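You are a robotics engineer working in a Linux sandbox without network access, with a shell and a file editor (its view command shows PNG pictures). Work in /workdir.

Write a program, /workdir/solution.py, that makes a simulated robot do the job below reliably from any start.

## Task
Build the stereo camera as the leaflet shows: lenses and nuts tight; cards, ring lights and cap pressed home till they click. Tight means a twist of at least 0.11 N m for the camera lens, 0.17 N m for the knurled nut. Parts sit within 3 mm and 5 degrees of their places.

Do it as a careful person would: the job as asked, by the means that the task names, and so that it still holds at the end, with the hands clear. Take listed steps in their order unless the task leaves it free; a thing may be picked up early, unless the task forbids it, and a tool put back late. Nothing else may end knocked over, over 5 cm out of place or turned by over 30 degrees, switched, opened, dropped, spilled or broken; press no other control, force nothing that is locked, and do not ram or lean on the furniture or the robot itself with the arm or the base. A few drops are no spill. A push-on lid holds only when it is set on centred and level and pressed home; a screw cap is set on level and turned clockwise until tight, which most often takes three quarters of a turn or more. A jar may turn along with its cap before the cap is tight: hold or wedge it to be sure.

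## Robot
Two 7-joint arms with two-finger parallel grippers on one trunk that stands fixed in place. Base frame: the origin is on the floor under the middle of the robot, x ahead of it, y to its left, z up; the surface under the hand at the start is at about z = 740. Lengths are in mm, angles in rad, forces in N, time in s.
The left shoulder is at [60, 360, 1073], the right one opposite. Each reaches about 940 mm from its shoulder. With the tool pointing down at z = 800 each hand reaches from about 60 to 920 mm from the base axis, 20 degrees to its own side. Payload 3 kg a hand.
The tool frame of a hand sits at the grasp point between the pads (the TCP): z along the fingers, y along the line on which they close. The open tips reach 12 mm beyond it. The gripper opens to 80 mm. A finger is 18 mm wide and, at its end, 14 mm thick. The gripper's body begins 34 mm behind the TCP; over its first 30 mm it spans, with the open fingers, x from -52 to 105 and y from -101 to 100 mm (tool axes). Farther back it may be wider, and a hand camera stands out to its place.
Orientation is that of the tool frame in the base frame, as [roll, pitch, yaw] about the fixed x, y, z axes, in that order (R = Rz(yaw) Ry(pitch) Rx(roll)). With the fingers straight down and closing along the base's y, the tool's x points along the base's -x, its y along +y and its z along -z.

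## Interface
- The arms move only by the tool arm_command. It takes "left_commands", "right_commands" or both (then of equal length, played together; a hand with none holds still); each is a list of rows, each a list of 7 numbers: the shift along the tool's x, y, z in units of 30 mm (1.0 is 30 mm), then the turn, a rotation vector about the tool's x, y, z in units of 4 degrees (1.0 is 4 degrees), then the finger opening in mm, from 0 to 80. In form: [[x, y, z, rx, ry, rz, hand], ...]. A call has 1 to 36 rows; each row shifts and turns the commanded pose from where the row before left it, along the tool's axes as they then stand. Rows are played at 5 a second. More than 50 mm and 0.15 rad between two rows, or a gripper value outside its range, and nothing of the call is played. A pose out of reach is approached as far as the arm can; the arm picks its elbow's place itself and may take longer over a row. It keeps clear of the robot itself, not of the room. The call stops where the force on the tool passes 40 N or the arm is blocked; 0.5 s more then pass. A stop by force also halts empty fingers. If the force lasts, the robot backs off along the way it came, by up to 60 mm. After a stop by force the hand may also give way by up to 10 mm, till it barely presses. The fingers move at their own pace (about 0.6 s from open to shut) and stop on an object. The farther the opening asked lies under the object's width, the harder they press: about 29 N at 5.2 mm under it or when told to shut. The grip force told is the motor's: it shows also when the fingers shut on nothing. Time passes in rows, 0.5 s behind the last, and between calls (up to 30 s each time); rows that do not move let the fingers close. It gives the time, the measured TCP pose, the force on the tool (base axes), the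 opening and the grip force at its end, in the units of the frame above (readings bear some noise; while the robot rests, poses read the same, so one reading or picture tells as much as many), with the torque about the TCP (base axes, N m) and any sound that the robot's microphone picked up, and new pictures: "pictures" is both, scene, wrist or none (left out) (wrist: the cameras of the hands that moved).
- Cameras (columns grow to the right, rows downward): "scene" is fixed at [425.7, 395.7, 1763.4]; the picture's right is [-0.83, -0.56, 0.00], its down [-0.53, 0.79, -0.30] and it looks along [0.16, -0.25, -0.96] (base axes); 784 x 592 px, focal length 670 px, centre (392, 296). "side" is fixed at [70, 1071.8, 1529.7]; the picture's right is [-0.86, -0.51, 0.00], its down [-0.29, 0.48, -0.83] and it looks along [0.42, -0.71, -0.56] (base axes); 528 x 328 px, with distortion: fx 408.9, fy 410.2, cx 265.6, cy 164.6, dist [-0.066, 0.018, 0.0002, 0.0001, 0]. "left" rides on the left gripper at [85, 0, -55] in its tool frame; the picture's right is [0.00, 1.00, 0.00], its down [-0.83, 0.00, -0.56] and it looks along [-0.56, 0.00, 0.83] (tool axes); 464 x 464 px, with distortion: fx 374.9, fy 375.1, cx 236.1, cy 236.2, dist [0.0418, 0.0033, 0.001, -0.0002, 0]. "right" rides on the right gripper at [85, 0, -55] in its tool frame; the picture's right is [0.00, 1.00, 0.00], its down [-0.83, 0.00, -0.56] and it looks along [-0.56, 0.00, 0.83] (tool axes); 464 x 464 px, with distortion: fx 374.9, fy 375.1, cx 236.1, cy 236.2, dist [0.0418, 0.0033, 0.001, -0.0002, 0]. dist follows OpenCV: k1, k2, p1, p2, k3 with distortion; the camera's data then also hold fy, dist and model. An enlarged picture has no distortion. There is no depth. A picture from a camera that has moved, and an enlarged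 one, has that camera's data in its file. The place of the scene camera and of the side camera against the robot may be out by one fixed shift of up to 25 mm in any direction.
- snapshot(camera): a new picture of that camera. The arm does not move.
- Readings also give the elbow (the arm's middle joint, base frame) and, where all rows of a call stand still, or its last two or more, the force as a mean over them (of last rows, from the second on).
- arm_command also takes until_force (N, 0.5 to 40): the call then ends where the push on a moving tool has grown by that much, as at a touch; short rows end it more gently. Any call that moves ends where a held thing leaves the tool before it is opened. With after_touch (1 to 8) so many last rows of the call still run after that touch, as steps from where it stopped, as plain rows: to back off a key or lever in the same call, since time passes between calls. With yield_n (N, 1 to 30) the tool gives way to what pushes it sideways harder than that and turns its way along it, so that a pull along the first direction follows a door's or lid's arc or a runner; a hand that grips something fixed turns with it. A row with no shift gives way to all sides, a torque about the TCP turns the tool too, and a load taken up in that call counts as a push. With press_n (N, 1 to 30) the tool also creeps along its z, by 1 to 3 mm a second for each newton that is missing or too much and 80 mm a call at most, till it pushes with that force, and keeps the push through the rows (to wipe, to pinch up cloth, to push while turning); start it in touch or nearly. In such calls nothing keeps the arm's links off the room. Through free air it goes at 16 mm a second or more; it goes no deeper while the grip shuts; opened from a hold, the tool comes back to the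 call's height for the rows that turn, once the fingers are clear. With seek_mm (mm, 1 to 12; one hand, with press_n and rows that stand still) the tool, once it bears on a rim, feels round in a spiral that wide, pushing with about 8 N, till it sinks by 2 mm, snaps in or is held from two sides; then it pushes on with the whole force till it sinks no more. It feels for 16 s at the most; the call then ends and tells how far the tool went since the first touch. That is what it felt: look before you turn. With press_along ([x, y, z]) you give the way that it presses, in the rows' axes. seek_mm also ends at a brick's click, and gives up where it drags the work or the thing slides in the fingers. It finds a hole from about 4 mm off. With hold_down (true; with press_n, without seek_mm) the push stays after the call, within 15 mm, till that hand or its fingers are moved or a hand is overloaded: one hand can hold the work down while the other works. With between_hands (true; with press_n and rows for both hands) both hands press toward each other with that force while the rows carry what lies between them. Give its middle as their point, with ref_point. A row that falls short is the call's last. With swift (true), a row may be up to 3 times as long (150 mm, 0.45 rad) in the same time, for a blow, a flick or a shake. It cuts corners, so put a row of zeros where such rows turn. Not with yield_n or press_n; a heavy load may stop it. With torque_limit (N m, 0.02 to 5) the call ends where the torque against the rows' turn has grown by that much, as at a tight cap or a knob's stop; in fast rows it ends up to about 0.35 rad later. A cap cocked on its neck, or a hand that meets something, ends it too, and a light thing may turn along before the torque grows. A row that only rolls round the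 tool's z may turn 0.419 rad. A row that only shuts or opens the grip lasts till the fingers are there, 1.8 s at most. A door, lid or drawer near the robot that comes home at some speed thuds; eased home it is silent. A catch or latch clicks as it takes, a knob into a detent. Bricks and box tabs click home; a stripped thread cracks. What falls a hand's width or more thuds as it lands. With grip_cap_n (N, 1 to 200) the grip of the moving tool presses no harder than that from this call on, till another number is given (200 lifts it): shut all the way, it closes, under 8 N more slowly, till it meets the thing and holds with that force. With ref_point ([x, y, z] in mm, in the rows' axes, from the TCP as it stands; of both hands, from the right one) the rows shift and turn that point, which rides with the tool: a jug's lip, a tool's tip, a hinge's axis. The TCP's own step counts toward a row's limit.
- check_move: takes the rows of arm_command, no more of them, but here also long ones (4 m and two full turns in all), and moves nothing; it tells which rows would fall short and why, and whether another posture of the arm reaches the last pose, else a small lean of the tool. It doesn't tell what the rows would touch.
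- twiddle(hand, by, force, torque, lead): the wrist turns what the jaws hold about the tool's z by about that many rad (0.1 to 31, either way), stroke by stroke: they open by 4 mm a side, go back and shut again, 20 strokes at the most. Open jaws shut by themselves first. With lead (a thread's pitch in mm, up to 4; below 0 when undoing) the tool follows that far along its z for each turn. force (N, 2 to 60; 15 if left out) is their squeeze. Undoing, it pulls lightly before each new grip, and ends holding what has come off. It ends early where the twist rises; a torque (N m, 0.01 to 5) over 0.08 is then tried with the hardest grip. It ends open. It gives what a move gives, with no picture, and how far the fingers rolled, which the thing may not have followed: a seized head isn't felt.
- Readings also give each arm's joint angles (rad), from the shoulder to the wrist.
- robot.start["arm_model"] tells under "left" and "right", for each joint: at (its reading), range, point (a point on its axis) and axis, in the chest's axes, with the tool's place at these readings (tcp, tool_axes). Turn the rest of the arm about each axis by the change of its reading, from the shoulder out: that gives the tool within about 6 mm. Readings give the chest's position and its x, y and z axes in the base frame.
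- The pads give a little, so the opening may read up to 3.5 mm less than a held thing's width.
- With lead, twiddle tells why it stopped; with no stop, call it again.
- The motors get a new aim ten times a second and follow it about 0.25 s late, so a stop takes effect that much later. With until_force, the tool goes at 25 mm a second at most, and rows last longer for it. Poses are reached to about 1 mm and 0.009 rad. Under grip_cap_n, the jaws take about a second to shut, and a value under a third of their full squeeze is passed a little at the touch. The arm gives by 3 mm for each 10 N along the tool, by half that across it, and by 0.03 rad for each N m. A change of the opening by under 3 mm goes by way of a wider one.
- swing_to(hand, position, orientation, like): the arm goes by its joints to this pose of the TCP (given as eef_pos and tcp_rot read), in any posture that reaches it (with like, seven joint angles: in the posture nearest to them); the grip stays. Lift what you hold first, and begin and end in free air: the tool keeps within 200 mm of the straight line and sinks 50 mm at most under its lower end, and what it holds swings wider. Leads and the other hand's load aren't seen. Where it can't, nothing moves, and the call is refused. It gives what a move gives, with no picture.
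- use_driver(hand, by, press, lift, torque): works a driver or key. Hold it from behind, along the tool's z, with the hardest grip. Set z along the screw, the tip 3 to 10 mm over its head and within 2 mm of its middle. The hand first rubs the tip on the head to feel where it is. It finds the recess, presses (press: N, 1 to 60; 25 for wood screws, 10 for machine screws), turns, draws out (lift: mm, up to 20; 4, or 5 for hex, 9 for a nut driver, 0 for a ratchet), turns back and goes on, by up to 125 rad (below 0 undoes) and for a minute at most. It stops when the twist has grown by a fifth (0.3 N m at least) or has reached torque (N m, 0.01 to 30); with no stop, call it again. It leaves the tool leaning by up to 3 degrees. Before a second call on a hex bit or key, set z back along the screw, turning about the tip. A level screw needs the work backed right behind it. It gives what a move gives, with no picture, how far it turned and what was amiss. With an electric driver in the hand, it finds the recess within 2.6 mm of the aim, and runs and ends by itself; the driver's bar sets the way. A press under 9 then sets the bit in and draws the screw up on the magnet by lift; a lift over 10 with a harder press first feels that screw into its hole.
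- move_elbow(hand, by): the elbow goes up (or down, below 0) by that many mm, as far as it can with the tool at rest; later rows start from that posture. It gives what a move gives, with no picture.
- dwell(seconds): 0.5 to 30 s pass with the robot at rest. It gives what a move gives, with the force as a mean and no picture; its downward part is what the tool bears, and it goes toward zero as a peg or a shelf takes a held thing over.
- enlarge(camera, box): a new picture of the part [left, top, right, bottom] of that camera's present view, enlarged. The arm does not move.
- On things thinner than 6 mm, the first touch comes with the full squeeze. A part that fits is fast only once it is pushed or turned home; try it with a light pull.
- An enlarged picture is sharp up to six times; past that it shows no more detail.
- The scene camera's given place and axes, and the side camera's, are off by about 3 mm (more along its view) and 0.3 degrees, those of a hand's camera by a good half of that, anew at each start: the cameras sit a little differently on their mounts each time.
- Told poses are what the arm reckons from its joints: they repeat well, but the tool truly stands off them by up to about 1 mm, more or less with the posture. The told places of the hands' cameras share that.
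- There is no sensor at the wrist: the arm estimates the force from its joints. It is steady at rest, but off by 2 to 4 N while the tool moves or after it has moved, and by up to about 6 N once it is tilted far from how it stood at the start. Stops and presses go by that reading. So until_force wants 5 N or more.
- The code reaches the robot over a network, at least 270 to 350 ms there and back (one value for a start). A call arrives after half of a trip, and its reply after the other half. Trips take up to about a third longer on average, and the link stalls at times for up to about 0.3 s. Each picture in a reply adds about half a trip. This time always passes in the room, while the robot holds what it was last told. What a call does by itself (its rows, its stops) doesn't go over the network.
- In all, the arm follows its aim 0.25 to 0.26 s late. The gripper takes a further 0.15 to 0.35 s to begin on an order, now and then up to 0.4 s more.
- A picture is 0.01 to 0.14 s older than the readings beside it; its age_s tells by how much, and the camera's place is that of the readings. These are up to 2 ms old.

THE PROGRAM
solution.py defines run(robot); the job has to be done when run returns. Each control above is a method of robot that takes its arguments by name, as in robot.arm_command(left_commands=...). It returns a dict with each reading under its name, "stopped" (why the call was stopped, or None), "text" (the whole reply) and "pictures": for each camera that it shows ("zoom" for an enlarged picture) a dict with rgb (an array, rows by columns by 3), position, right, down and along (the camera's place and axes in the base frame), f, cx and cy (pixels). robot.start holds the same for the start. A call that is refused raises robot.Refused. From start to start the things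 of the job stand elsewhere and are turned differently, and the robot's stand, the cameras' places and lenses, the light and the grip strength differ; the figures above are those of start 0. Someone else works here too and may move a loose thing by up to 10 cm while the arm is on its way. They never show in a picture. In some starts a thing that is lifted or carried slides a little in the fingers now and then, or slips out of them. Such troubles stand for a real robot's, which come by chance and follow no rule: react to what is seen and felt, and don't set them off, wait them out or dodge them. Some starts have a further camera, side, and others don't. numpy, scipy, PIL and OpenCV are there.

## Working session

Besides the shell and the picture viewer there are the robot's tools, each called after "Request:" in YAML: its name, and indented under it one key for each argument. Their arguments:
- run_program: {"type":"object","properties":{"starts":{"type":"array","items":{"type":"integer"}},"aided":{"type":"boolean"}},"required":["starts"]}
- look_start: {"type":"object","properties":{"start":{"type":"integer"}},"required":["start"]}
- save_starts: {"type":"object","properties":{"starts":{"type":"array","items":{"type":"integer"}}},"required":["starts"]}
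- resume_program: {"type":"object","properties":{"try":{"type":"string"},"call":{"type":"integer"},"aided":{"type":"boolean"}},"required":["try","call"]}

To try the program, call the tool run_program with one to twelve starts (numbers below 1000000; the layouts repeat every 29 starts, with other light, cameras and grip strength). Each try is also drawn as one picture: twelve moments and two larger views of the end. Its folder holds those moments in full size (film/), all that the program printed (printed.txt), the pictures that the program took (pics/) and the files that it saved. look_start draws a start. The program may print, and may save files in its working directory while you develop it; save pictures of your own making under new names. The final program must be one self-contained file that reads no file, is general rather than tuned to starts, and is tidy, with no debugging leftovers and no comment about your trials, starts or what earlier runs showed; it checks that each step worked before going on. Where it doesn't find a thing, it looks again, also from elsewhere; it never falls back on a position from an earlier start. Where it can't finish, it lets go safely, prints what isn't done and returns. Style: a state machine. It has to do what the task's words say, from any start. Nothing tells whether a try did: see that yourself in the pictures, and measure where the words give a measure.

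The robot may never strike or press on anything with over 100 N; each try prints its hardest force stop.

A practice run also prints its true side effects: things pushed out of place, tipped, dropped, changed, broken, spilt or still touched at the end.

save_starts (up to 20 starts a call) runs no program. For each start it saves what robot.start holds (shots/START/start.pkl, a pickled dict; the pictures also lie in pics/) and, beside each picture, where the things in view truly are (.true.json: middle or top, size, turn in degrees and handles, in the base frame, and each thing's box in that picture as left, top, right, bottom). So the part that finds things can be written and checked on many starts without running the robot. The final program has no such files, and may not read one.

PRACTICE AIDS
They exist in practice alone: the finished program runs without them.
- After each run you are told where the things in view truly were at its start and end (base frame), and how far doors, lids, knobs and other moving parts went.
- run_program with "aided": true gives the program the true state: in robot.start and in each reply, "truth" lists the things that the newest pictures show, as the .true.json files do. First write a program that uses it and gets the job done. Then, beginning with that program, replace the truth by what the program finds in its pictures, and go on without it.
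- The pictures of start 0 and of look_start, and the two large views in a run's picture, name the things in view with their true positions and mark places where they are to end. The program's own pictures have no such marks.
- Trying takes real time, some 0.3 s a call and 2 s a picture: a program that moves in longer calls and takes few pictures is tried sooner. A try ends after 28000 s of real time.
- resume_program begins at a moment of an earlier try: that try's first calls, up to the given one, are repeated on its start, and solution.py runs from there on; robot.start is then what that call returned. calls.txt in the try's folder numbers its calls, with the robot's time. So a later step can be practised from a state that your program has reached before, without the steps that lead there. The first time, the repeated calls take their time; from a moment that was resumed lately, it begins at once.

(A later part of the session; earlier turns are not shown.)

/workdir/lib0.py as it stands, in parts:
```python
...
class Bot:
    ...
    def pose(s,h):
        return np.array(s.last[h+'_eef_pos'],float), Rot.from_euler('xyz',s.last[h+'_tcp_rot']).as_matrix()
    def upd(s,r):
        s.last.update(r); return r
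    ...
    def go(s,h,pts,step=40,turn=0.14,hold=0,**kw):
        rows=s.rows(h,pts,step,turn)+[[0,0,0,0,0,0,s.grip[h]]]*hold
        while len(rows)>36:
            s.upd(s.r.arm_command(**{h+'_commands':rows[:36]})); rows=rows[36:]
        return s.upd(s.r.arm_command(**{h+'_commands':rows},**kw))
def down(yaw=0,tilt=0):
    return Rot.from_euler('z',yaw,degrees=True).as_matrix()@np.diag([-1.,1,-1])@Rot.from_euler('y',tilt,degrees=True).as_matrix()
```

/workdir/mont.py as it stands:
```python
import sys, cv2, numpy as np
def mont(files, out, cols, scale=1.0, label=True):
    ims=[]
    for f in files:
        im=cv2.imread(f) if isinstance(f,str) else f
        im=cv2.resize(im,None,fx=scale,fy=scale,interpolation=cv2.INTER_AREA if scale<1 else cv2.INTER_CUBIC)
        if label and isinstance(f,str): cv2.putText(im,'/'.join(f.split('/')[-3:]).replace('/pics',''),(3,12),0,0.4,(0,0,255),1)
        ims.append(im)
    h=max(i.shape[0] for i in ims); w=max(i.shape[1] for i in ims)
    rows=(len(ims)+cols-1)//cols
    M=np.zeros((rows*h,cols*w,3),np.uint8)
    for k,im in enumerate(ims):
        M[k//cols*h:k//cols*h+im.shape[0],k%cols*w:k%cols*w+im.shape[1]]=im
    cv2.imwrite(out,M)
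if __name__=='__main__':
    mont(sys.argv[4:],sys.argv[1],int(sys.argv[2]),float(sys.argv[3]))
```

View /workdir/v/m.png

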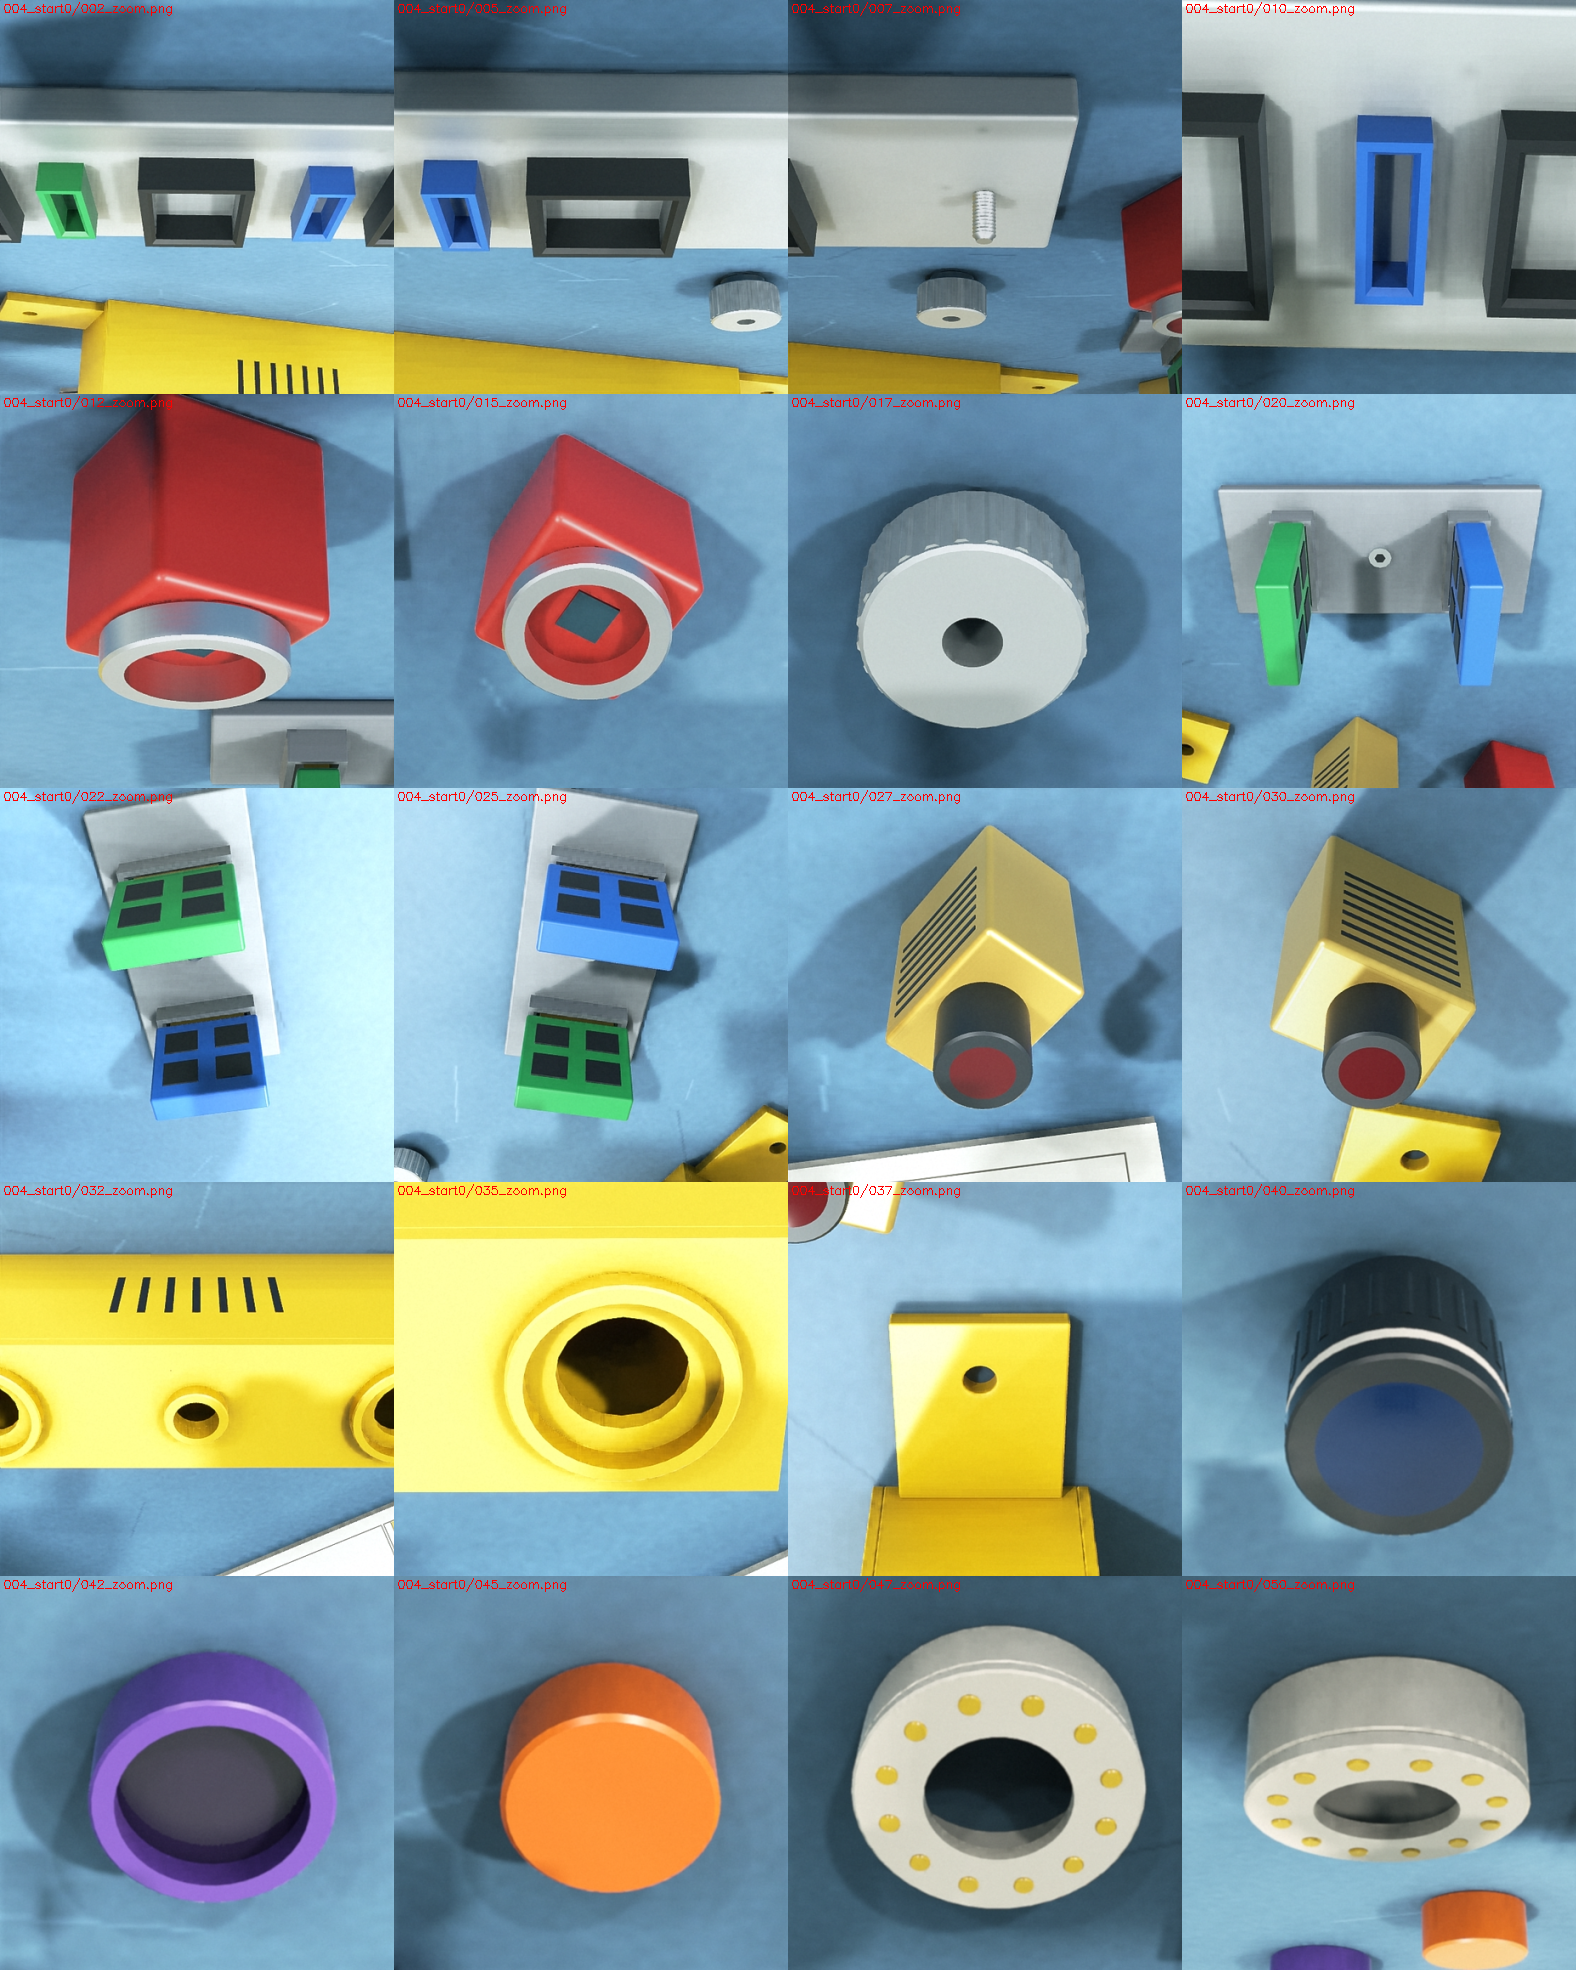

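```bash
cd /workdir; cat lib0.py > solution.py; cat >> solution.py <<'EOF'
def run(robot):
    b=Bot(robot)
    def view(h,P,size,yaw=0,tilt=0,dist=170):
        R=down(yaw,tilt); along=R@np.array([-0.562,0,0.827]); cam=np.array(P)-along*dist
        p=cam-R@np.array([85,0,-55.])
        p0,_=b.pose(h)
        r=b.go(h,[([p0[0],p0[1],max(p0[2],900)],b.pose(h)[1],80),([p[0],p[1],max(p[2],900)],R,80),(p,R,80)],hold=2)
        print(h,P,np.round(p,1),r[h+'_eef_pos'],r[h+'_tcp_rot'],r['stopped'],r['t'],r[h+'_wrist_force'])
        w=min(231,375*size/dist/2)
        z=robot.enlarge(camera=h,box=[int(236-w),int(236-w),int(236+w),int(236+w)])
        return r
    view('left',[559,181,760],100,0,34,200)
    view('left',[560,251,760],70,0,34,200)
    view('left',[561,321,755],90,0,34,200)
    view('left',[559,216,755],55,0,34,200)
    view('left',[557,41,755],90,0,34,200)
    view('left',[592,382,778],50,0,34,200)
    view('left',[572,481,756],40,0,34,200)
    b.go('left',[([500,400,1000],down(),80)])
    view('right',[605,-233,770],45,0,34,170)
    view('right',[646,-2,755],45,0,34,170)
    view('right',[538,-28,758],65,0,34,170)
    view('right',[702,-49,754],45,90,34,170)
    view('right',[605,-233,750],55,0,-42,300)
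    view('right',[702,-49,747],55,0,-42,420)
    # the hand seen by the other hand
    b.go('right',[([480,-150,1000],down(),80)])
    b.go('left',[([500,180,1000],down(),30)],hold=3)
    R=down(90,-56); cam=np.array([500,-200,1050.]); 
    r=b.go('right',[(cam-R@np.array([85,0,-55.]),R,80)],hold=2); print(r['text'])
    robot.enlarge(camera='right',box=[100,100,372,372])
    r=b.go('left',[([500,180,1000],down(90),30)],hold=3); print(r['text'])
    robot.enlarge(camera='right',box=[100,100,372,372])
    robot.enlarge(camera='right',box=[180,200,300,320])
    robot.snapshot(camera='left')
    r=b.go('left',[([500,180,1000],down(0),0)],hold=3); print(r['text'])
    robot.snapshot(camera='left')
    print(robot.check_move(left_commands=[[-12,0,7,0,0,0,80]]))
EOF
```

```text
(no output)
```

Request:
run_program:
  starts: [0]

```text
start 0: the program ran to its end; ended at 70 s after 38 calls; force stops 0; side effects: none; picture: runs/005_start0/film.png
truly, at the start (base frame, mm): camera base middle [559.0, 181.0, 752.0], turned 89.0 degrees; camera cube middle [592.0, 382.0, 759.0], turned 149.0 degrees; camera cube middle [844.0, 499.0, 759.0], turned -112.0 degrees; pattern projector middle [831.0, 428.0, 771.0], turned -128.0 degrees; camera hood middle [774.0, 221.0, 782.0], turned -113.0 degrees; lens filter middle [802.0, -45.0, 747.0], turned -93.0 degrees; lens filter middle [702.0, -49.0, 747.0], turned 156.0 degrees; image card middle [725.0, 410.0, 769.0], turned -90.0 degrees; power card middle [725.0, 470.0, 769.0], turned -90.0 degrees; camera lens middle [605.0, -233.0, 755.0], turned -65.0 degrees; camera lens middle [752.0, -197.0, 755.0], turned 3.0 degrees; knurled nut middle [572.0, 481.0, 748.0], turned 138.0 degrees; ring light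 middle [538.0, -28.0, 749.0], turned -76.0 degrees; knurled nut middle [659.0, 308.0, 748.0], turned -15.0 degrees; ring light middle [491.0, -152.0, 749.0], turned -33.0 degrees; projector cap middle [646.0, -2.0, 747.0], turned 78.0 degrees
truly, at the end (base frame, mm): camera base middle [559.0, 181.0, 752.0], turned 89.0 degrees; camera cube middle [592.0, 382.0, 759.0], turned 149.0 degrees; camera cube middle [844.0, 499.0, 759.0], turned -112.0 degrees; pattern projector middle [831.0, 428.0, 771.0], turned -128.0 degrees; camera hood middle [774.0, 221.0, 782.0], turned -113.0 degrees; lens filter middle [802.0, -45.0, 747.0], turned -93.0 degrees; lens filter middle [702.0, -49.0, 747.0], turned 156.0 degrees; image card middle [725.0, 410.0, 769.0], turned -90.0 degrees; power card middle [725.0, 470.0, 769.0], turned -90.0 degrees; camera lens middle [605.0, -233.0, 755.0], turned -65.0 degrees; camera lens middle [752.0, -197.0, 755.0], turned 3.0 degrees; knurled nut middle [572.0, 481.0, 748.0], turned 138.0 degrees; ring light middle [538.0, -28.0, 749.0], turned -76.0 degrees; knurled nut middle [659.0, 308.0, 748.0], turned -15.0 degrees; ring light middle [491.0, -152.0, 749.0], turned -33.0 degrees; projector cap middle [646.0, -2.0, 747.0], turned 78.0 degrees
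grip_width: 80.0
right_grip_force: 0.0
right_joint angles: [2.41, 0.346, -2.224, 2.395, 1.377, 1.278, -2.077]
right_elbow: [58.9, -271.1, 1386.9]
right joints allow a turn about the tool's z of: [4.014, -1.571]
chest position: [0.2, -0.0, 1072.7]
chest axes: [[1.0, 0.0, 0.0], [0.0, 1.0, 0.0], [0.0, 0.0, 1.0]]
t: 63.5
left_eef_pos: [499.4, 180.4, 1000.2]
left_tcp_rot: [-3.141, -0.004, -1.569]
left_wrist_force: [-1.0, -1.8, -1.1]
left_mean force: [-0.97, -1.74, -0.67]
left_wrist_torque: [0.52, -0.13, 0.03]
left_grip_width: 29.7
left_grip_force: 0.0
left_joint angles: [0.016, -0.133, 0.37, 2.41, 0.068, 0.855, 1.909]
left_elbow: [93.9, 330.0, 1396.1]
right_eef_pos: [500.0, -107.1, 1089.5]
right_tcp_rot: [3.133, 0.979, -1.583]
right_wrist_force: [0.8, -0.7, 0.6]
right_mean force: [0.47, -0.97, 0.47]
right_wrist_torque: [0.0, -0.11, -0.23]
right_grip_width: 80.0
right_grip_force: 0.0
right_joint angles: [2.41, 0.347, -2.224, 2.396, 1.377, 1.278, -2.077]
right_elbow: [58.9, -271.1, 1386.9]
left joints allow a turn about the tool's z of: [5.585, -0.175]
chest position: [0.2, -0.0, 1072.7]
chest axes: [[1.0, 0.0, 0.0], [0.0, 1.0, 0.0], [0.0, 0.0, 1.0]]
t: 68.9
left_eef_pos: [500.3, 180.1, 1000.5]
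left_tcp_rot: [-3.14, 0.0, 3.14]
left_wrist_force: [-0.2, -1.1, 1.0]
left_mean force: [-0.25, -1.02, 0.92]
left_wrist_torque: [0.06, -0.05, 0.06]
left_grip_width: 0.0
left_grip_force: 22.7
left_joint angles: [0.122, -0.126, 0.264, 2.407, 0.045, 0.857, 0.353]
left_elbow: [96.0, 334.1, 1397.0]
right_eef_pos: [500.0, -107.0, 1089.5]
right_tcp_rot: [3.133, 0.979, -1.583]
right_wrist_force: [-1.0, -0.8, 0.4]
right_mean force: [-0.91, -0.96, 0.25]
right_wrist_torque: [0.06, -0.11, -0.34]
right_grip_width: 80.0
right_grip_force: 0.0
right_joint angles: [2.41, 0.347, -2.224, 2.396, 1.377, 1.278, -2.077]
right_elbow: [58.9, -271.1, 1386.9]
left joints allow a turn about the tool's z of: [4.014, -1.745]
chest position: [0.2, -0.0, 1072.7]
chest axes: [[1.0, 0.0, 0.0], [0.0, 1.0, 0.0], [0.0, 0.0, 1.0]]
{'stopped': None, 'text': 'left hand would fall short: row 1 (row 1: the arm is stretched; short by 19.0 mm and 0.0 rad; no clear posture reaches the last pose from here; it does with the tool turned by [0.0, -0.524, 0.0] rad about the base axes)', 'left hand would fall short': 'row 1 (row 1: the arm is stretched; short by 19.0 mm and 0.0 rad; no clear posture reaches the last pose from here; it does with the tool turned by [0.0, -0.524, 0.0] rad about the base axes)', 'pictures': {}}
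```

```bash
cd /workdir; ls runs/005_start0/pics/*.png | tr '\n' ' '; python3 mont.py v/m.png 3 1 $(ls runs/005_start0/pics/*.png | tail -7 | grep -v xxx | tail -7 | head -7 | tail -6)
```

```text
runs/005_start0/pics/000_left.png runs/005_start0/pics/000_right.png runs/005_start0/pics/000_scene.png runs/005_start0/pics/000_side.png runs/005_start0/pics/002_zoom.png runs/005_start0/pics/005_zoom.png runs/005_start0/pics/007_zoom.png runs/005_start0/pics/010_zoom.png runs/005_start0/pics/012_zoom.png runs/005_start0/pics/015_zoom.png runs/005_start0/pics/017_zoom.png runs/005_start0/pics/021_zoom.png runs/005_start0/pics/024_zoom.png runs/005_start0/pics/026_zoom.png runs/005_start0/pics/029_zoom.png runs/005_start0/pics/032_zoom.png runs/005_start0/pics/034_zoom.png runs/005_start0/pics/040_zoom.png runs/005_start0/pics/042_zoom.png runs/005_start0/pics/043_zoom.png runs/005_start0/pics/045_left.png runs/005_start0/pics/047_left.png 
```

View /workdir/v/m.png

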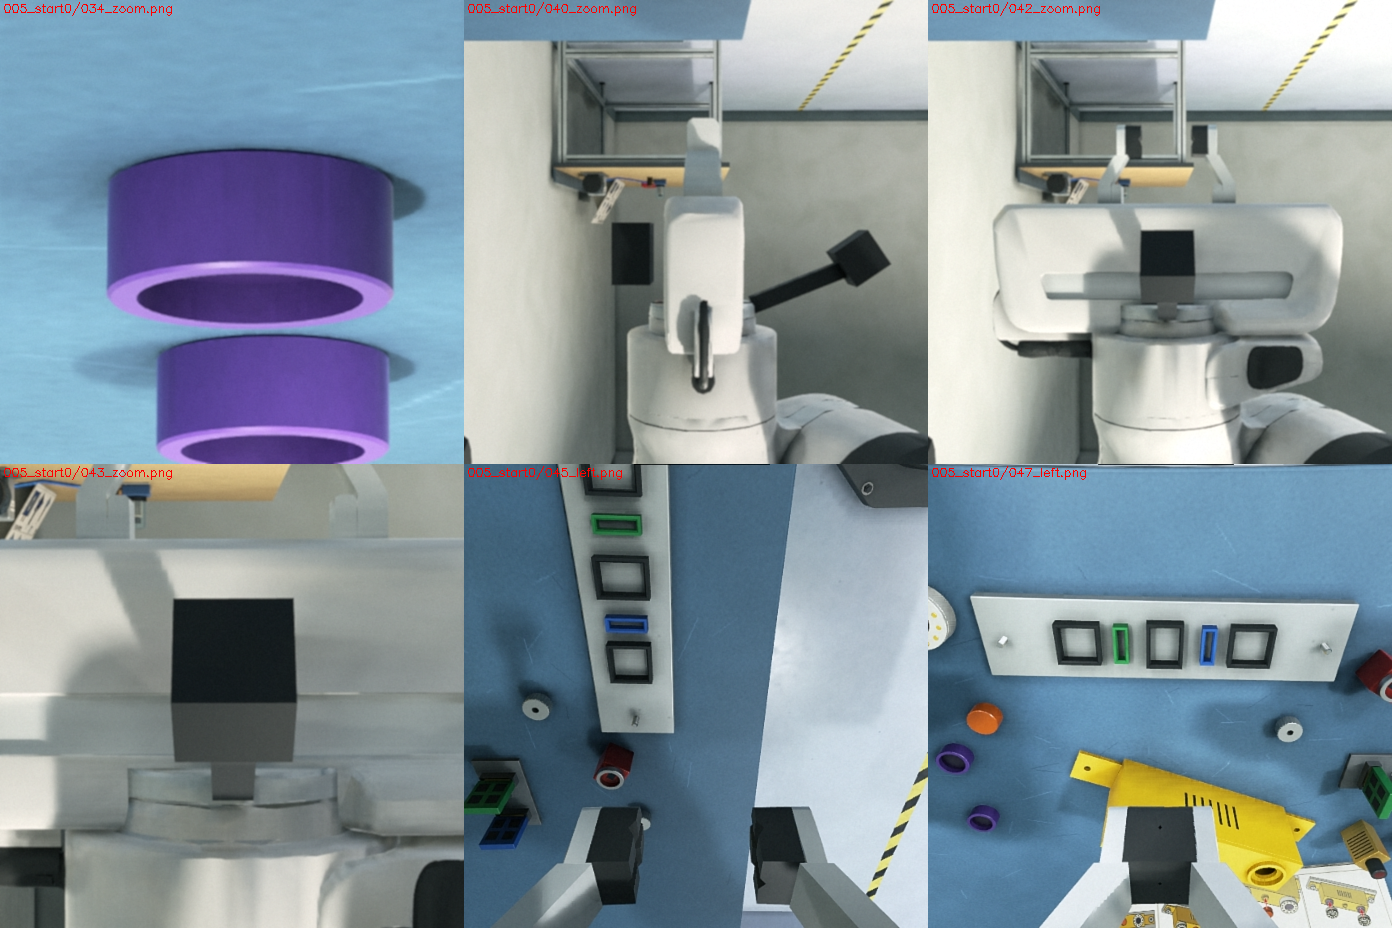

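```bash
cd /workdir; cat > meas.py <<'EOF'
import json, cv2, numpy as np
from mont import mont
def load(f):
    c=json.load(open(f.replace('.png','.json'))); c={k:(np.array(v) if isinstance(v,list) else v) for k,v in c.items()}
    c['rgb']=cv2.imread(f)[:,:,::-1].copy(); return c
def proj(c,P):
    d=np.asarray(P,float)-c['position']; z=d@c['along']
    return np.stack([c['cx']+c['f']*(d@c['right'])/z, c['cy']+c['f']*(d@c['down'])/z],-1)
def rect(f,O,U,V,size,n=500,grid=5):
    c=load(f); t=(np.arange(n)-n/2)*size/n
    P=np.array(O)+t[None,:,None]*np.array(U)+t[:,None,None]*np.array(V)
    q=proj(c,P).astype(np.float32)
    im=cv2.remap(c['rgb'][:,:,::-1].copy(),q[...,0],q[...,1],cv2.INTER_CUBIC)
    for k in range(-int(size/2),int(size/2)+1):
        x=int(round(n/2+k*n/size)); L=14 if k%10==0 else 9 if k%5==0 else 4
        cv2.line(im,(x,n//2-L),(x,n//2),(255,0,255),1); cv2.line(im,(n//2-L,x),(n//2,x),(255,0,255),1)
    return im
def back(c,px,z):
    d=c['along']+c['right']*(px[0]-c['cx'])/c['f']+c['down']*(px[1]-c['cy'])/c['f']
    return c['position']+d*(z-c['position'][2])/d[2]
if __name__=='__main__':
    d='runs/005_start0/pics/'
    X=[0,1,0];Y=[1,0,0]
    ims=[rect(d+'002_zoom.png',[559,181,762],X,Y,100),rect(d+'005_zoom.png',[560,256,762],X,Y,62.5),rect(d+'007_zoom.png',[561,321,752],X,Y,100),rect(d+'010_zoom.png',[559,218,762],X,Y,50),
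     rect(d+'015_zoom.png',[592,382,778],X,Y,50),rect(d+'017_zoom.png',[572,481,756],X,Y,50),rect(d+'021_zoom.png',[605,-233,771],X,Y,50),rect(d+'026_zoom.png',[538,-28,758],X,Y,62.5),rect(d+'029_zoom.png',[702,-49,754],X,Y,50)]
    mont(ims,'v/m.png',3)
EOF
python3 meas.py
```

```text
(no output)
```

View /workdir/v/m.png

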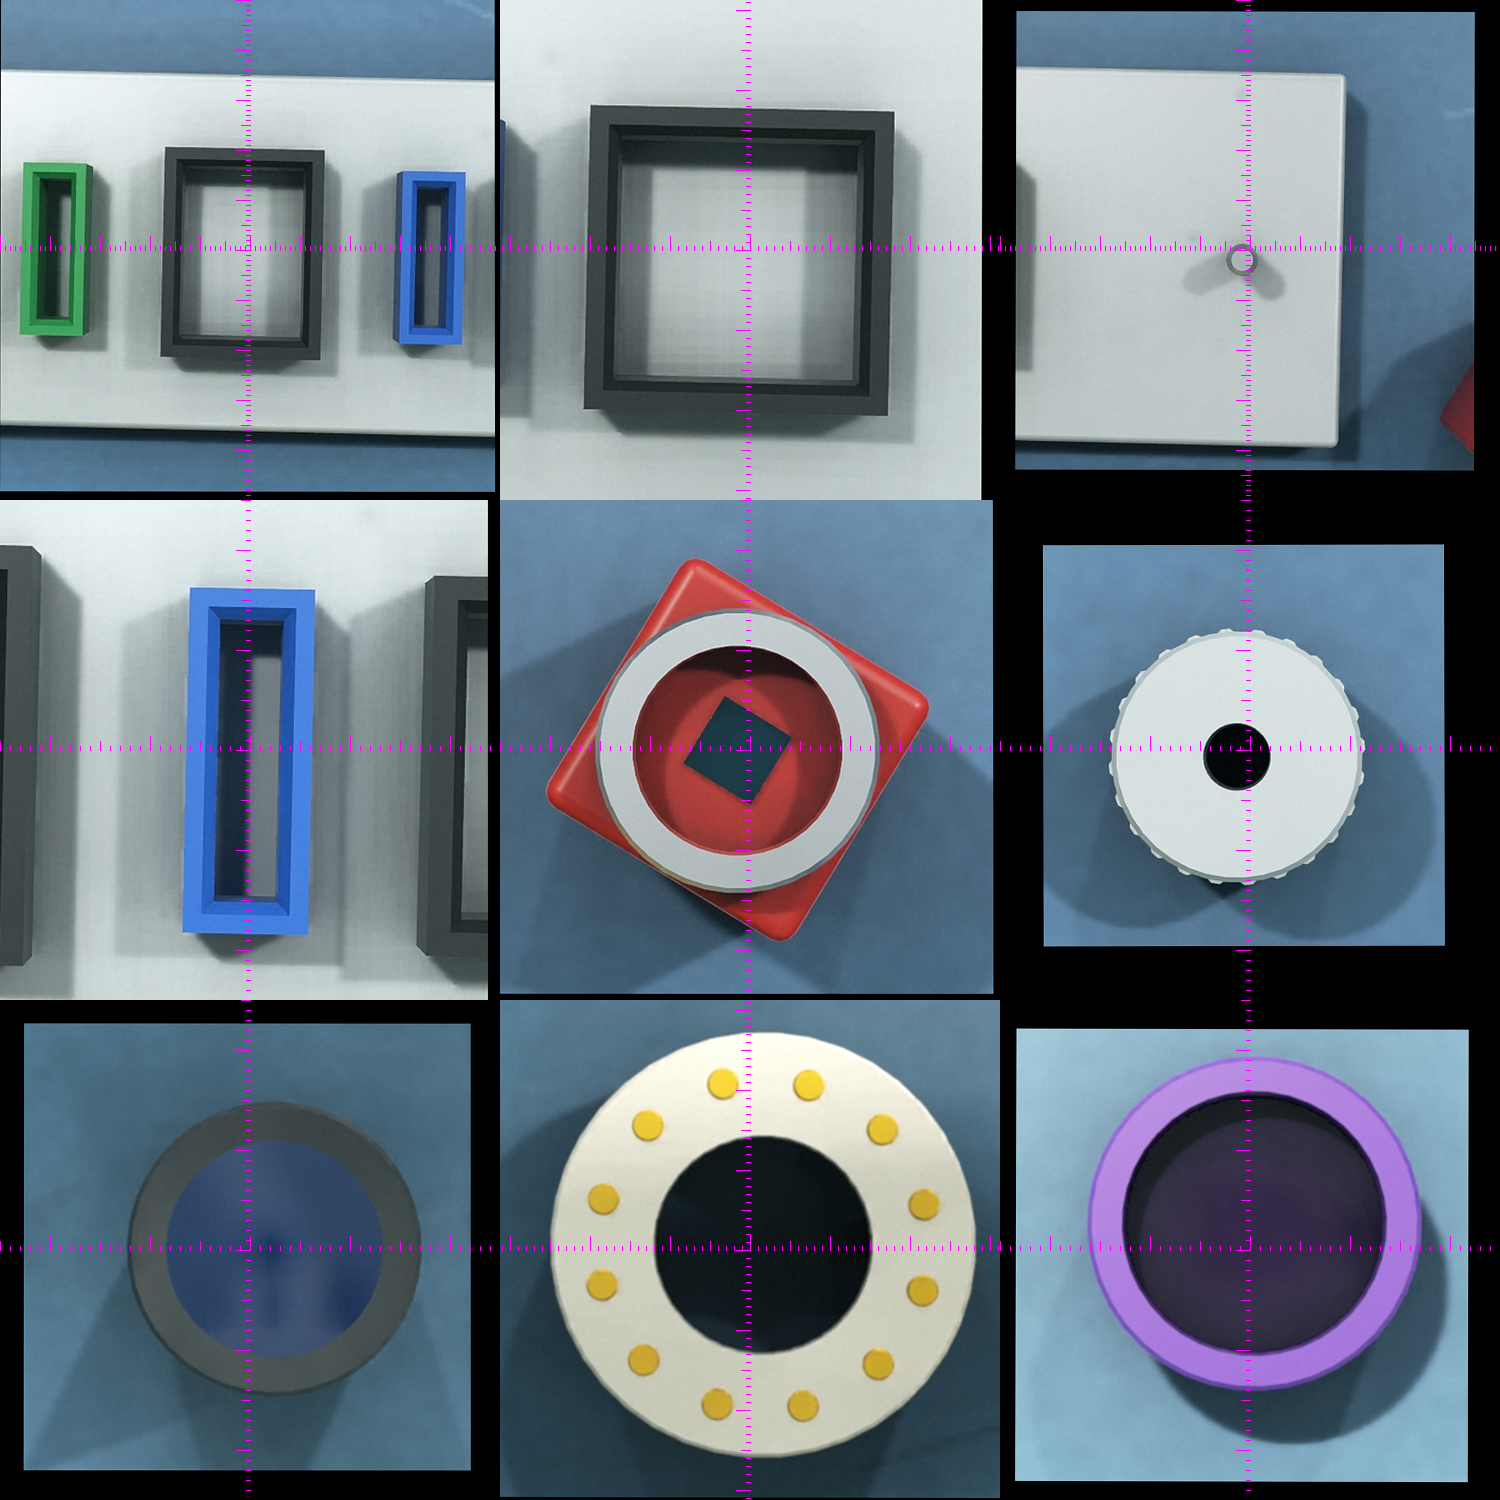

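```bash
cd /workdir; cat > exp_common.py <<'EOF'
def show(tag,r,h):
    print(tag,'t',r['t'],r[h+'_eef_pos'],'F',r.get(h+'_mean force',r[h+'_wrist_force']),'T',r[h+'_wrist_torque'],'w',r[h+'_grip_width'],r[h+'_grip_force'],'stop',r['stopped'],
      [l for l in r['text'].split('\n') if not l.startswith(('left_','right_','chest','t:','left joints','right joints'))])
BASE=np.array([559,181.]); BY=88.8
def U(u): return BASE+u*np.array([np.cos(np.radians(BY)),np.sin(np.radians(BY))])
def settle(b,h,p,R,n=2):
    r=b.go(h,[(p,R,None)],hold=2); show('  settle',r,h); return r
def pick(b,h,xy,z,yaw,w,up=870,close=0):
    p0,R0=b.pose(h); R=down(yaw)
    b.go(h,[([p0[0],p0[1],max(p0[2],up)],R0,None),([*xy,up],R,w),([*xy,z+30],R,w)],hold=1)
    r=b.go(h,[([*xy,z],R,w)],step=10,hold=1); show('at grasp',r,h)
    r=b.go(h,[([*xy,z],R,close)],hold=5); show('grasped',r,h)
    r=b.go(h,[([*xy,z+20],R,None)],step=5); show('lifted',r,h)
    r=b.go(h,[([*xy,up],R,None)],hold=2); show('up',r,h)
    b.r.enlarge(camera=h,box=[126,240,346,460])
def side(b,h,o,yaw=0):
    p=np.array([500,0,900.]); b.go(h,[(p,down(yaw),None)],hold=1)
    R=down(90 if o=='right' else -90,-56); cam=np.array([500,-220 if o=='right' else 220,885.])
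    if np.linalg.norm(b.pose(o)[0]-(cam-R@np.array([85,0,-55.])))>3: b.go(o,[(cam-R@np.array([85,0,-55.]),R,80)],hold=2)
    b.r.enlarge(camera=o,box=[166,166,306,306])
def above(b,h,xy,z,yaw,up=880):
    p0,R0=b.pose(h); R=down(yaw)
    b.go(h,[([p0[0],p0[1],max(p0[2],up)],R0,None),([*xy,max(p0[2],up)],R,None),([*xy,z],R,None)],hold=2)
    settle(b,h,[*xy,z],R)
def rel(b,h,w,up=880):
    p,R=b.pose(h); r=b.go(h,[(p,R,w)],hold=3); show('released',r,h); b.go(h,[([p[0],p[1],up],R,None)],hold=1)
EOF
cat lib0.py exp_common.py > solution.py; cat >> solution.py <<'EOF'
def run(robot):
    b=Bot(robot); h='left'
    for k,(xy,u) in enumerate((((725,410),-37.5),((725,470),37.5))):
        pick(b,h,xy,784,0,30)
        if k==0:
            side(b,h,'right',0); side(b,h,'right',90); b.go('right',[([500,-300,1000],down(),80)])
        above(b,h,U(u),812,BY-90); robot.enlarge(camera=h,box=[126,200,346,420])
        if k==0:
            for z in range(804,782,-2):
                r=b.go(h,[([*U(u),z],down(BY-90),None)],hold=2); show(f'z{z}',r,h)
                if r['stopped'] or r[h+'_mean force'][2]>30: break
        else:
            r=b.go(h,[([*U(u),785],down(BY-90),None)],step=3,until_force=6); show('touch',r,h)
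            r=robot.arm_command(left_commands=[[0,0,0,0,0,0,0]]*10,press_n=25); b.upd(r); show('press',r,h)
        rel(b,h,26); robot.enlarge(camera=h,box=[126,100,346,320])
    # projector: yaw -128; its 34 mm side is its y
    pick(b,h,(831,428),777,-128+180,50,up=880)
    print(b.last['text'])
    above(b,h,U(0),812,BY,up=900); robot.enlarge(camera=h,box=[126,200,346,420])
    r=b.go(h,[([*U(0),780],down(BY),None)],step=3,until_force=6); show('touch',r,h)
    rel(b,h,50,up=900); r=robot.snapshot(camera=h); print(r['truth'])
EOF
```

```text
(no output)
```

Request:
run_program:
  starts: [0]
  aided: true

```text
start 0: the program ran to its end; ended at 104 s after 55 calls; force stops 0; side effects: none; picture: runs/006_start0/film.png
truly, at the start (base frame, mm): camera base middle [559.0, 181.0, 752.0], turned 89.0 degrees; camera cube middle [592.0, 382.0, 759.0], turned 149.0 degrees; camera cube middle [844.0, 499.0, 759.0], turned -112.0 degrees; pattern projector middle [831.0, 428.0, 771.0], turned -128.0 degrees; camera hood middle [774.0, 221.0, 782.0], turned -113.0 degrees; lens filter middle [802.0, -45.0, 747.0], turned -93.0 degrees; lens filter middle [702.0, -49.0, 747.0], turned 156.0 degrees; image card middle [725.0, 410.0, 769.0], turned -90.0 degrees; power card middle [725.0, 470.0, 769.0], turned -90.0 degrees; camera lens middle [605.0, -233.0, 755.0], turned -65.0 degrees; camera lens middle [752.0, -197.0, 755.0], turned 3.0 degrees; knurled nut middle [572.0, 481.0, 748.0], turned 138.0 degrees; ring light middle [538.0, -28.0, 749.0], turned -76.0 degrees; knurled nut middle [659.0, 308.0, 748.0], turned -15.0 degrees; ring light middle [491.0, -152.0, 749.0], turned -33.0 degrees; projector cap middle [646.0, -2.0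, 747.0], turned 78.0 degrees
truly, at the end (base frame, mm): camera base middle [559.0, 181.0, 752.0], turned 89.0 degrees; camera cube middle [592.0, 382.0, 759.0], turned 149.0 degrees; camera cube middle [844.0, 499.0, 759.0], turned -112.0 degrees; pattern projector middle [559.0, 181.0, 783.0], turned -91.0 degrees; camera hood middle [774.0, 221.0, 782.0], turned -113.0 degrees; lens filter middle [802.0, -45.0, 747.0], turned -93.0 degrees; lens filter middle [702.0, -49.0, 747.0], turned 156.0 degrees; image card middle [558.0, 143.0, 776.0], turned -91.0 degrees; power card middle [560.0, 219.0, 776.0], turned -91.0 degrees; camera lens middle [605.0, -233.0, 755.0], turned -65.0 degrees; camera lens middle [752.0, -197.0, 755.0], turned 3.0 degrees; knurled nut middle [572.0, 481.0, 748.0], turned 138.0 degrees; ring light middle [538.0, -28.0, 749.0], turned -76.0 degrees; knurled nut middle [659.0, 308.0, 748.0], turned -15.0 degrees; ring light middle [491.0, -152.0, 749.0], turned -33.0 degrees; projector cap middle [646.0, -2.0, 747.0], turned 78.0 degrees
he force on the tool changed by as much as was asked; the commanded pose now lies on the row's line, as far along as the tool got"]
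released t 101.6 [558.7, 181.0, 788.7] F [0.3, -1.8, 0.39] T [0.19, -0.06, 0.06] w 49.9 0.0 stop None []
[{'name': 'camera base', 'centre': [559.0, 181.0, 752.0], 'size': [320.0, 75.0, 25.0], 'yaw': 89.0, 'tilt': 0, 'foot_top_z': [740.0, 765.0]}, {'name': 'camera cube', 'centre': [592.0, 382.0, 759.0], 'size': [30.0, 30.0, 38.0], 'yaw': 149.0, 'tilt': 0, 'foot_top_z': [740.0, 778.0]}, {'name': 'camera cube', 'centre': [844.0, 499.0, 759.0], 'size': [30.0, 30.0, 38.0], 'yaw': -112.0, 'tilt': 0, 'foot_top_z': [740.0, 778.0]}, {'name': 'pattern projector', 'centre': [559.0, 181.0, 783.0], 'size': [24.0, 34.0, 62.0], 'yaw': -91.0, 'tilt': 0, 'foot_top_z': [752.0, 814.0]}, {'name': 'camera hood', 'centre': [774.0, 221.0, 782.0], 'size': [310.0, 54.0, 84.0], 'yaw': -113.0, 'tilt': 0, 'foot_top_z': [740.0, 824.0]}, {'name': 'lens filter', 'centre': [802.0, -45.0, 747.0], 'size': [34.0, 34.0, 14.0], 'yaw': -93.0, 'tilt': 0, 'foot_top_z': [740.0, 754.0]}, {'name': 'lens filter', 'centre': [702.0, -49.0, 747.0], 'size': [34.0, 34.0, 14.0], 'yaw': 156.0, 'tilt': 0, 'foot_top_z': [740.0, 754.0]}, {'name': 'image card', 'centre': [558.0, 143.0, 776.0], 'size': [10.0, 38.0, 48.0], 'yaw': -91.0, 'tilt': 1, 'foot_top_z': [752.0, 800.0]}, {'name': 'power card', 'centre': [560.0, 219.0, 776.0], 'size': [10.0, 38.0, 48.0], 'yaw': -91.0, 'tilt': 0, 'foot_top_z': [752.0, 800.0]}, {'name': 'camera lens', 'centre': [605.0, -233.0, 755.0], 'size': [30.0, 30.0, 31.0], 'yaw': -65.0, 'tilt': 0, 'foot_top_z': [740.0, 771.0]}, {'name': 'camera lens', 'centre': [752.0, -197.0, 755.0], 'size': [30.0, 30.0, 31.0], 'yaw': 3.0, 'tilt': 0, 'foot_top_z': [740.0, 771.0]}, {'name': 'knurled nut', 'centre': [572.0, 481.0, 748.0], 'size': [25.0, 25.0, 16.0], 'yaw': 138.0, 'tilt': 0, 'foot_top_z': [740.0, 756.0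]}, {'name': 'ring light', 'centre': [538.0, -28.0, 749.0], 'size': [54.0, 54.0, 18.0], 'yaw': -76.0, 'tilt': 0, 'foot_top_z': [740.0, 758.0]}, {'name': 'knurled nut', 'centre': [659.0, 308.0, 748.0], 'size': [25.0, 25.0, 16.0], 'yaw': -15.0, 'tilt': 0, 'foot_top_z': [740.0, 756.0]}, {'name': 'ring light', 'centre': [491.0, -152.0, 749.0], 'size': [54.0, 54.0, 18.0], 'yaw': -33.0, 'tilt': 0, 'foot_top_z': [740.0, 758.0]}, {'name': 'projector cap', 'centre': [646.0, -2.0, 747.0], 'size': [30.0, 30.0, 15.0], 'yaw': 78.0, 'tilt': 0, 'foot_top_z': [740.0, 755.0]}]
```

```bash
cd /workdir; d=$(ls -d runs/* | tail -1); cut -c1-260 $d/printed.txt | grep -v "^left_\|^right_\|^chest"; python3 mont.py v/m.png 4 0.8 $d/pics/*zoom.png $(ls $d/pics/*left.png | tail -1)
```

```text
at grasp t 4.7 [724.7, 410.5, 784.6] F [-2.2, 1.1, 0.4] T [-0.02, -0.13, -0.1] w 29.7 0.0 stop None []
grasped t 6.8 [724.8, 410.4, 784.7] F [-2.56, 1.07, 2.0] T [0.0, -0.19, -0.08] w 9.7 28.9 stop None []
lifted t 8.4 [725.5, 409.5, 803.0] F [-0.4, 0.9, -2.7] T [-0.11, 0.06, 0.03] w 9.7 29.0 stop None []
up t 10.1 [725.5, 409.3, 870.1] F [0.35, -1.19, -0.94] T [0.28, 0.15, 0.03] w 9.7 29.2 stop None []
  settle t 31.9 [558.1, 144.0, 812.0] F [-0.37, -0.63, 0.64] T [0.14, -0.17, 0.05] w 9.7 28.9 stop None []
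z804 t 33.9 [558.6, 143.7, 804.2] F [0.03, -0.86, 2.23] T [0.09, 0.18, -0.04] w 9.7 28.7 stop None []
z802 t 35.4 [558.5, 143.9, 802.1] F [0.19, -0.71, 2.77] T [0.08, 0.03, -0.2] w 9.7 29.3 stop None []
z800 t 36.8 [558.4, 143.0, 800.7] F [0.72, -1.53, 2.58] T [0.31, -0.02, -0.15] w 9.7 29.3 stop None []
z798 t 38.3 [558.0, 143.1, 798.5] F [0.59, -2.3, 4.14] T [0.04, 0.04, 0.14] w 9.7 29.2 stop None []
z796 t 39.8 [558.1, 143.2, 796.6] F [0.37, -2.76, 7.59] T [0.14, 0.03, 0.13] w 9.7 29.1 stop None []
z794 t 41.2 [557.9, 142.7, 795.5] F [-2.79, -4.31, 10.49] T [0.08, 0.04, 0.1] w 9.7 28.8 stop None []
z792 t 42.6 [558.0, 143.2, 791.7] F [-1.69, -3.22, 8.86] T [0.1, 0.13, 0.21] w 9.7 28.8 stop None ['heard: snap']
z790 t 44.0 [557.9, 143.3, 791.6] F [-3.34, -5.35, 11.66] T [0.02, 0.08, 0.07] w 9.7 28.4 stop None []
z788 t 45.5 [558.2, 143.2, 791.5] F [-8.12, -2.27, 22.09] T [0.01, 0.13, 0.14] w 9.7 28.4 stop None []
z786 t 47.0 [558.5, 143.2, 791.2] F [-10.67, -1.7, 32.07] T [0.0, 0.1, 0.1] w 9.7 28.8 stop None []
released t 49.7 [558.4, 143.5, 791.6] F [-0.91, -1.41, 1.66] T [0.15, 0.03, 0.07] w 25.5 0.1 stop None []
at grasp t 57.4 [725.3, 469.3, 783.9] F [-0.5, -0.6, -0.2] T [0.16, -0.03, 0.04] w 29.7 0.1 stop None []
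grasped t 59.5 [724.7, 470.4, 783.9] F [0.34, -0.91, -0.02] T [0.24, 0.01, 0.05] w 9.7 29.2 stop None []
lifted t 61.3 [724.8, 469.9, 803.9] F [-0.8, -2.0, -0.4] T [0.05, -0.17, 0.12] w 9.7 29.1 stop None []
up t 62.9 [724.7, 469.3, 870.0] F [-0.6, -1.09, 0.33] T [0.42, -0.14, -0.14] w 9.7 28.6 stop None []
  settle t 68.5 [559.6, 218.9, 812.4] F [-2.03, -2.6, -0.59] T [0.33, -0.19, 0.14] w 9.7 29.2 stop None []
touch t 71.4 [560.0, 218.8, 796.8] F [-0.6, -1.0, -2.1] T [0.09, -0.15, 0.08] w 9.7 29.1 stop stopped in row 8 (left hand): the force on the tool changed by as much as was asked; the commanded pose now lies on the row's line, as far along as the tool got ["sto
press t 74.3 [560.5, 218.6, 790.6] F [-8.38, 1.63, 20.53] T [0.38, 0.1, -0.19] w 9.7 28.8 stop None ['heard: snap']
released t 77.0 [560.5, 218.6, 790.9] F [-1.18, -1.57, 0.99] T [0.22, -0.2, -0.03] w 25.5 0.1 stop None []
at grasp t 84.4 [831.5, 428.5, 776.8] F [-0.9, -0.5, 1.0] T [-0.01, 0.01, 0.04] w 49.7 0.1 stop None []
grasped t 86.4 [831.0, 428.0, 776.9] F [-0.58, -0.49, 0.48] T [0.09, 0.09, 0.12] w 33.8 29.0 stop None []
lifted t 88.2 [830.9, 427.7, 797.4] F [-1.0, -0.6, -1.7] T [0.04, 0.01, 0.02] w 33.8 29.5 stop None []
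up t 90.0 [831.6, 428.8, 879.9] F [-0.1, 0.53, 0.03] T [0.22, 0.17, -0.03] w 33.8 29.1 stop None []
t: 90.0
left joints allow a turn about the tool's z of: [4.538, -1.571]
  settle t 96.1 [559.7, 181.1, 812.3] F [-1.15, -0.73, -1.31] T [-0.14, -0.27, -0.14] w 33.8 28.7 stop None []
touch t 99.5 [559.2, 180.7, 788.7] F [0.7, -1.3, 1.3] T [0.22, -0.04, 0.11] w 33.8 28.9 stop stopped in row 10 (left hand): the force on the tool changed by as much as was asked; the commanded pose now lies on the row's line, as far along as the tool got ["sto
released t 101.6 [558.7, 181.0, 788.7] F [0.3, -1.8, 0.39] T [0.19, -0.06, 0.06] w 49.9 0.0 stop None []
[{'name': 'camera base', 'centre': [559.0, 181.0, 752.0], 'size': [320.0, 75.0, 25.0], 'yaw': 89.0, 'tilt': 0, 'foot_top_z': [740.0, 765.0]}, {'name': 'camera cube', 'centre': [592.0, 382.0, 759.0], 'size': [30.0, 30.0, 38.0], 'yaw': 149.0, 'tilt': 0, 'foot_to
```

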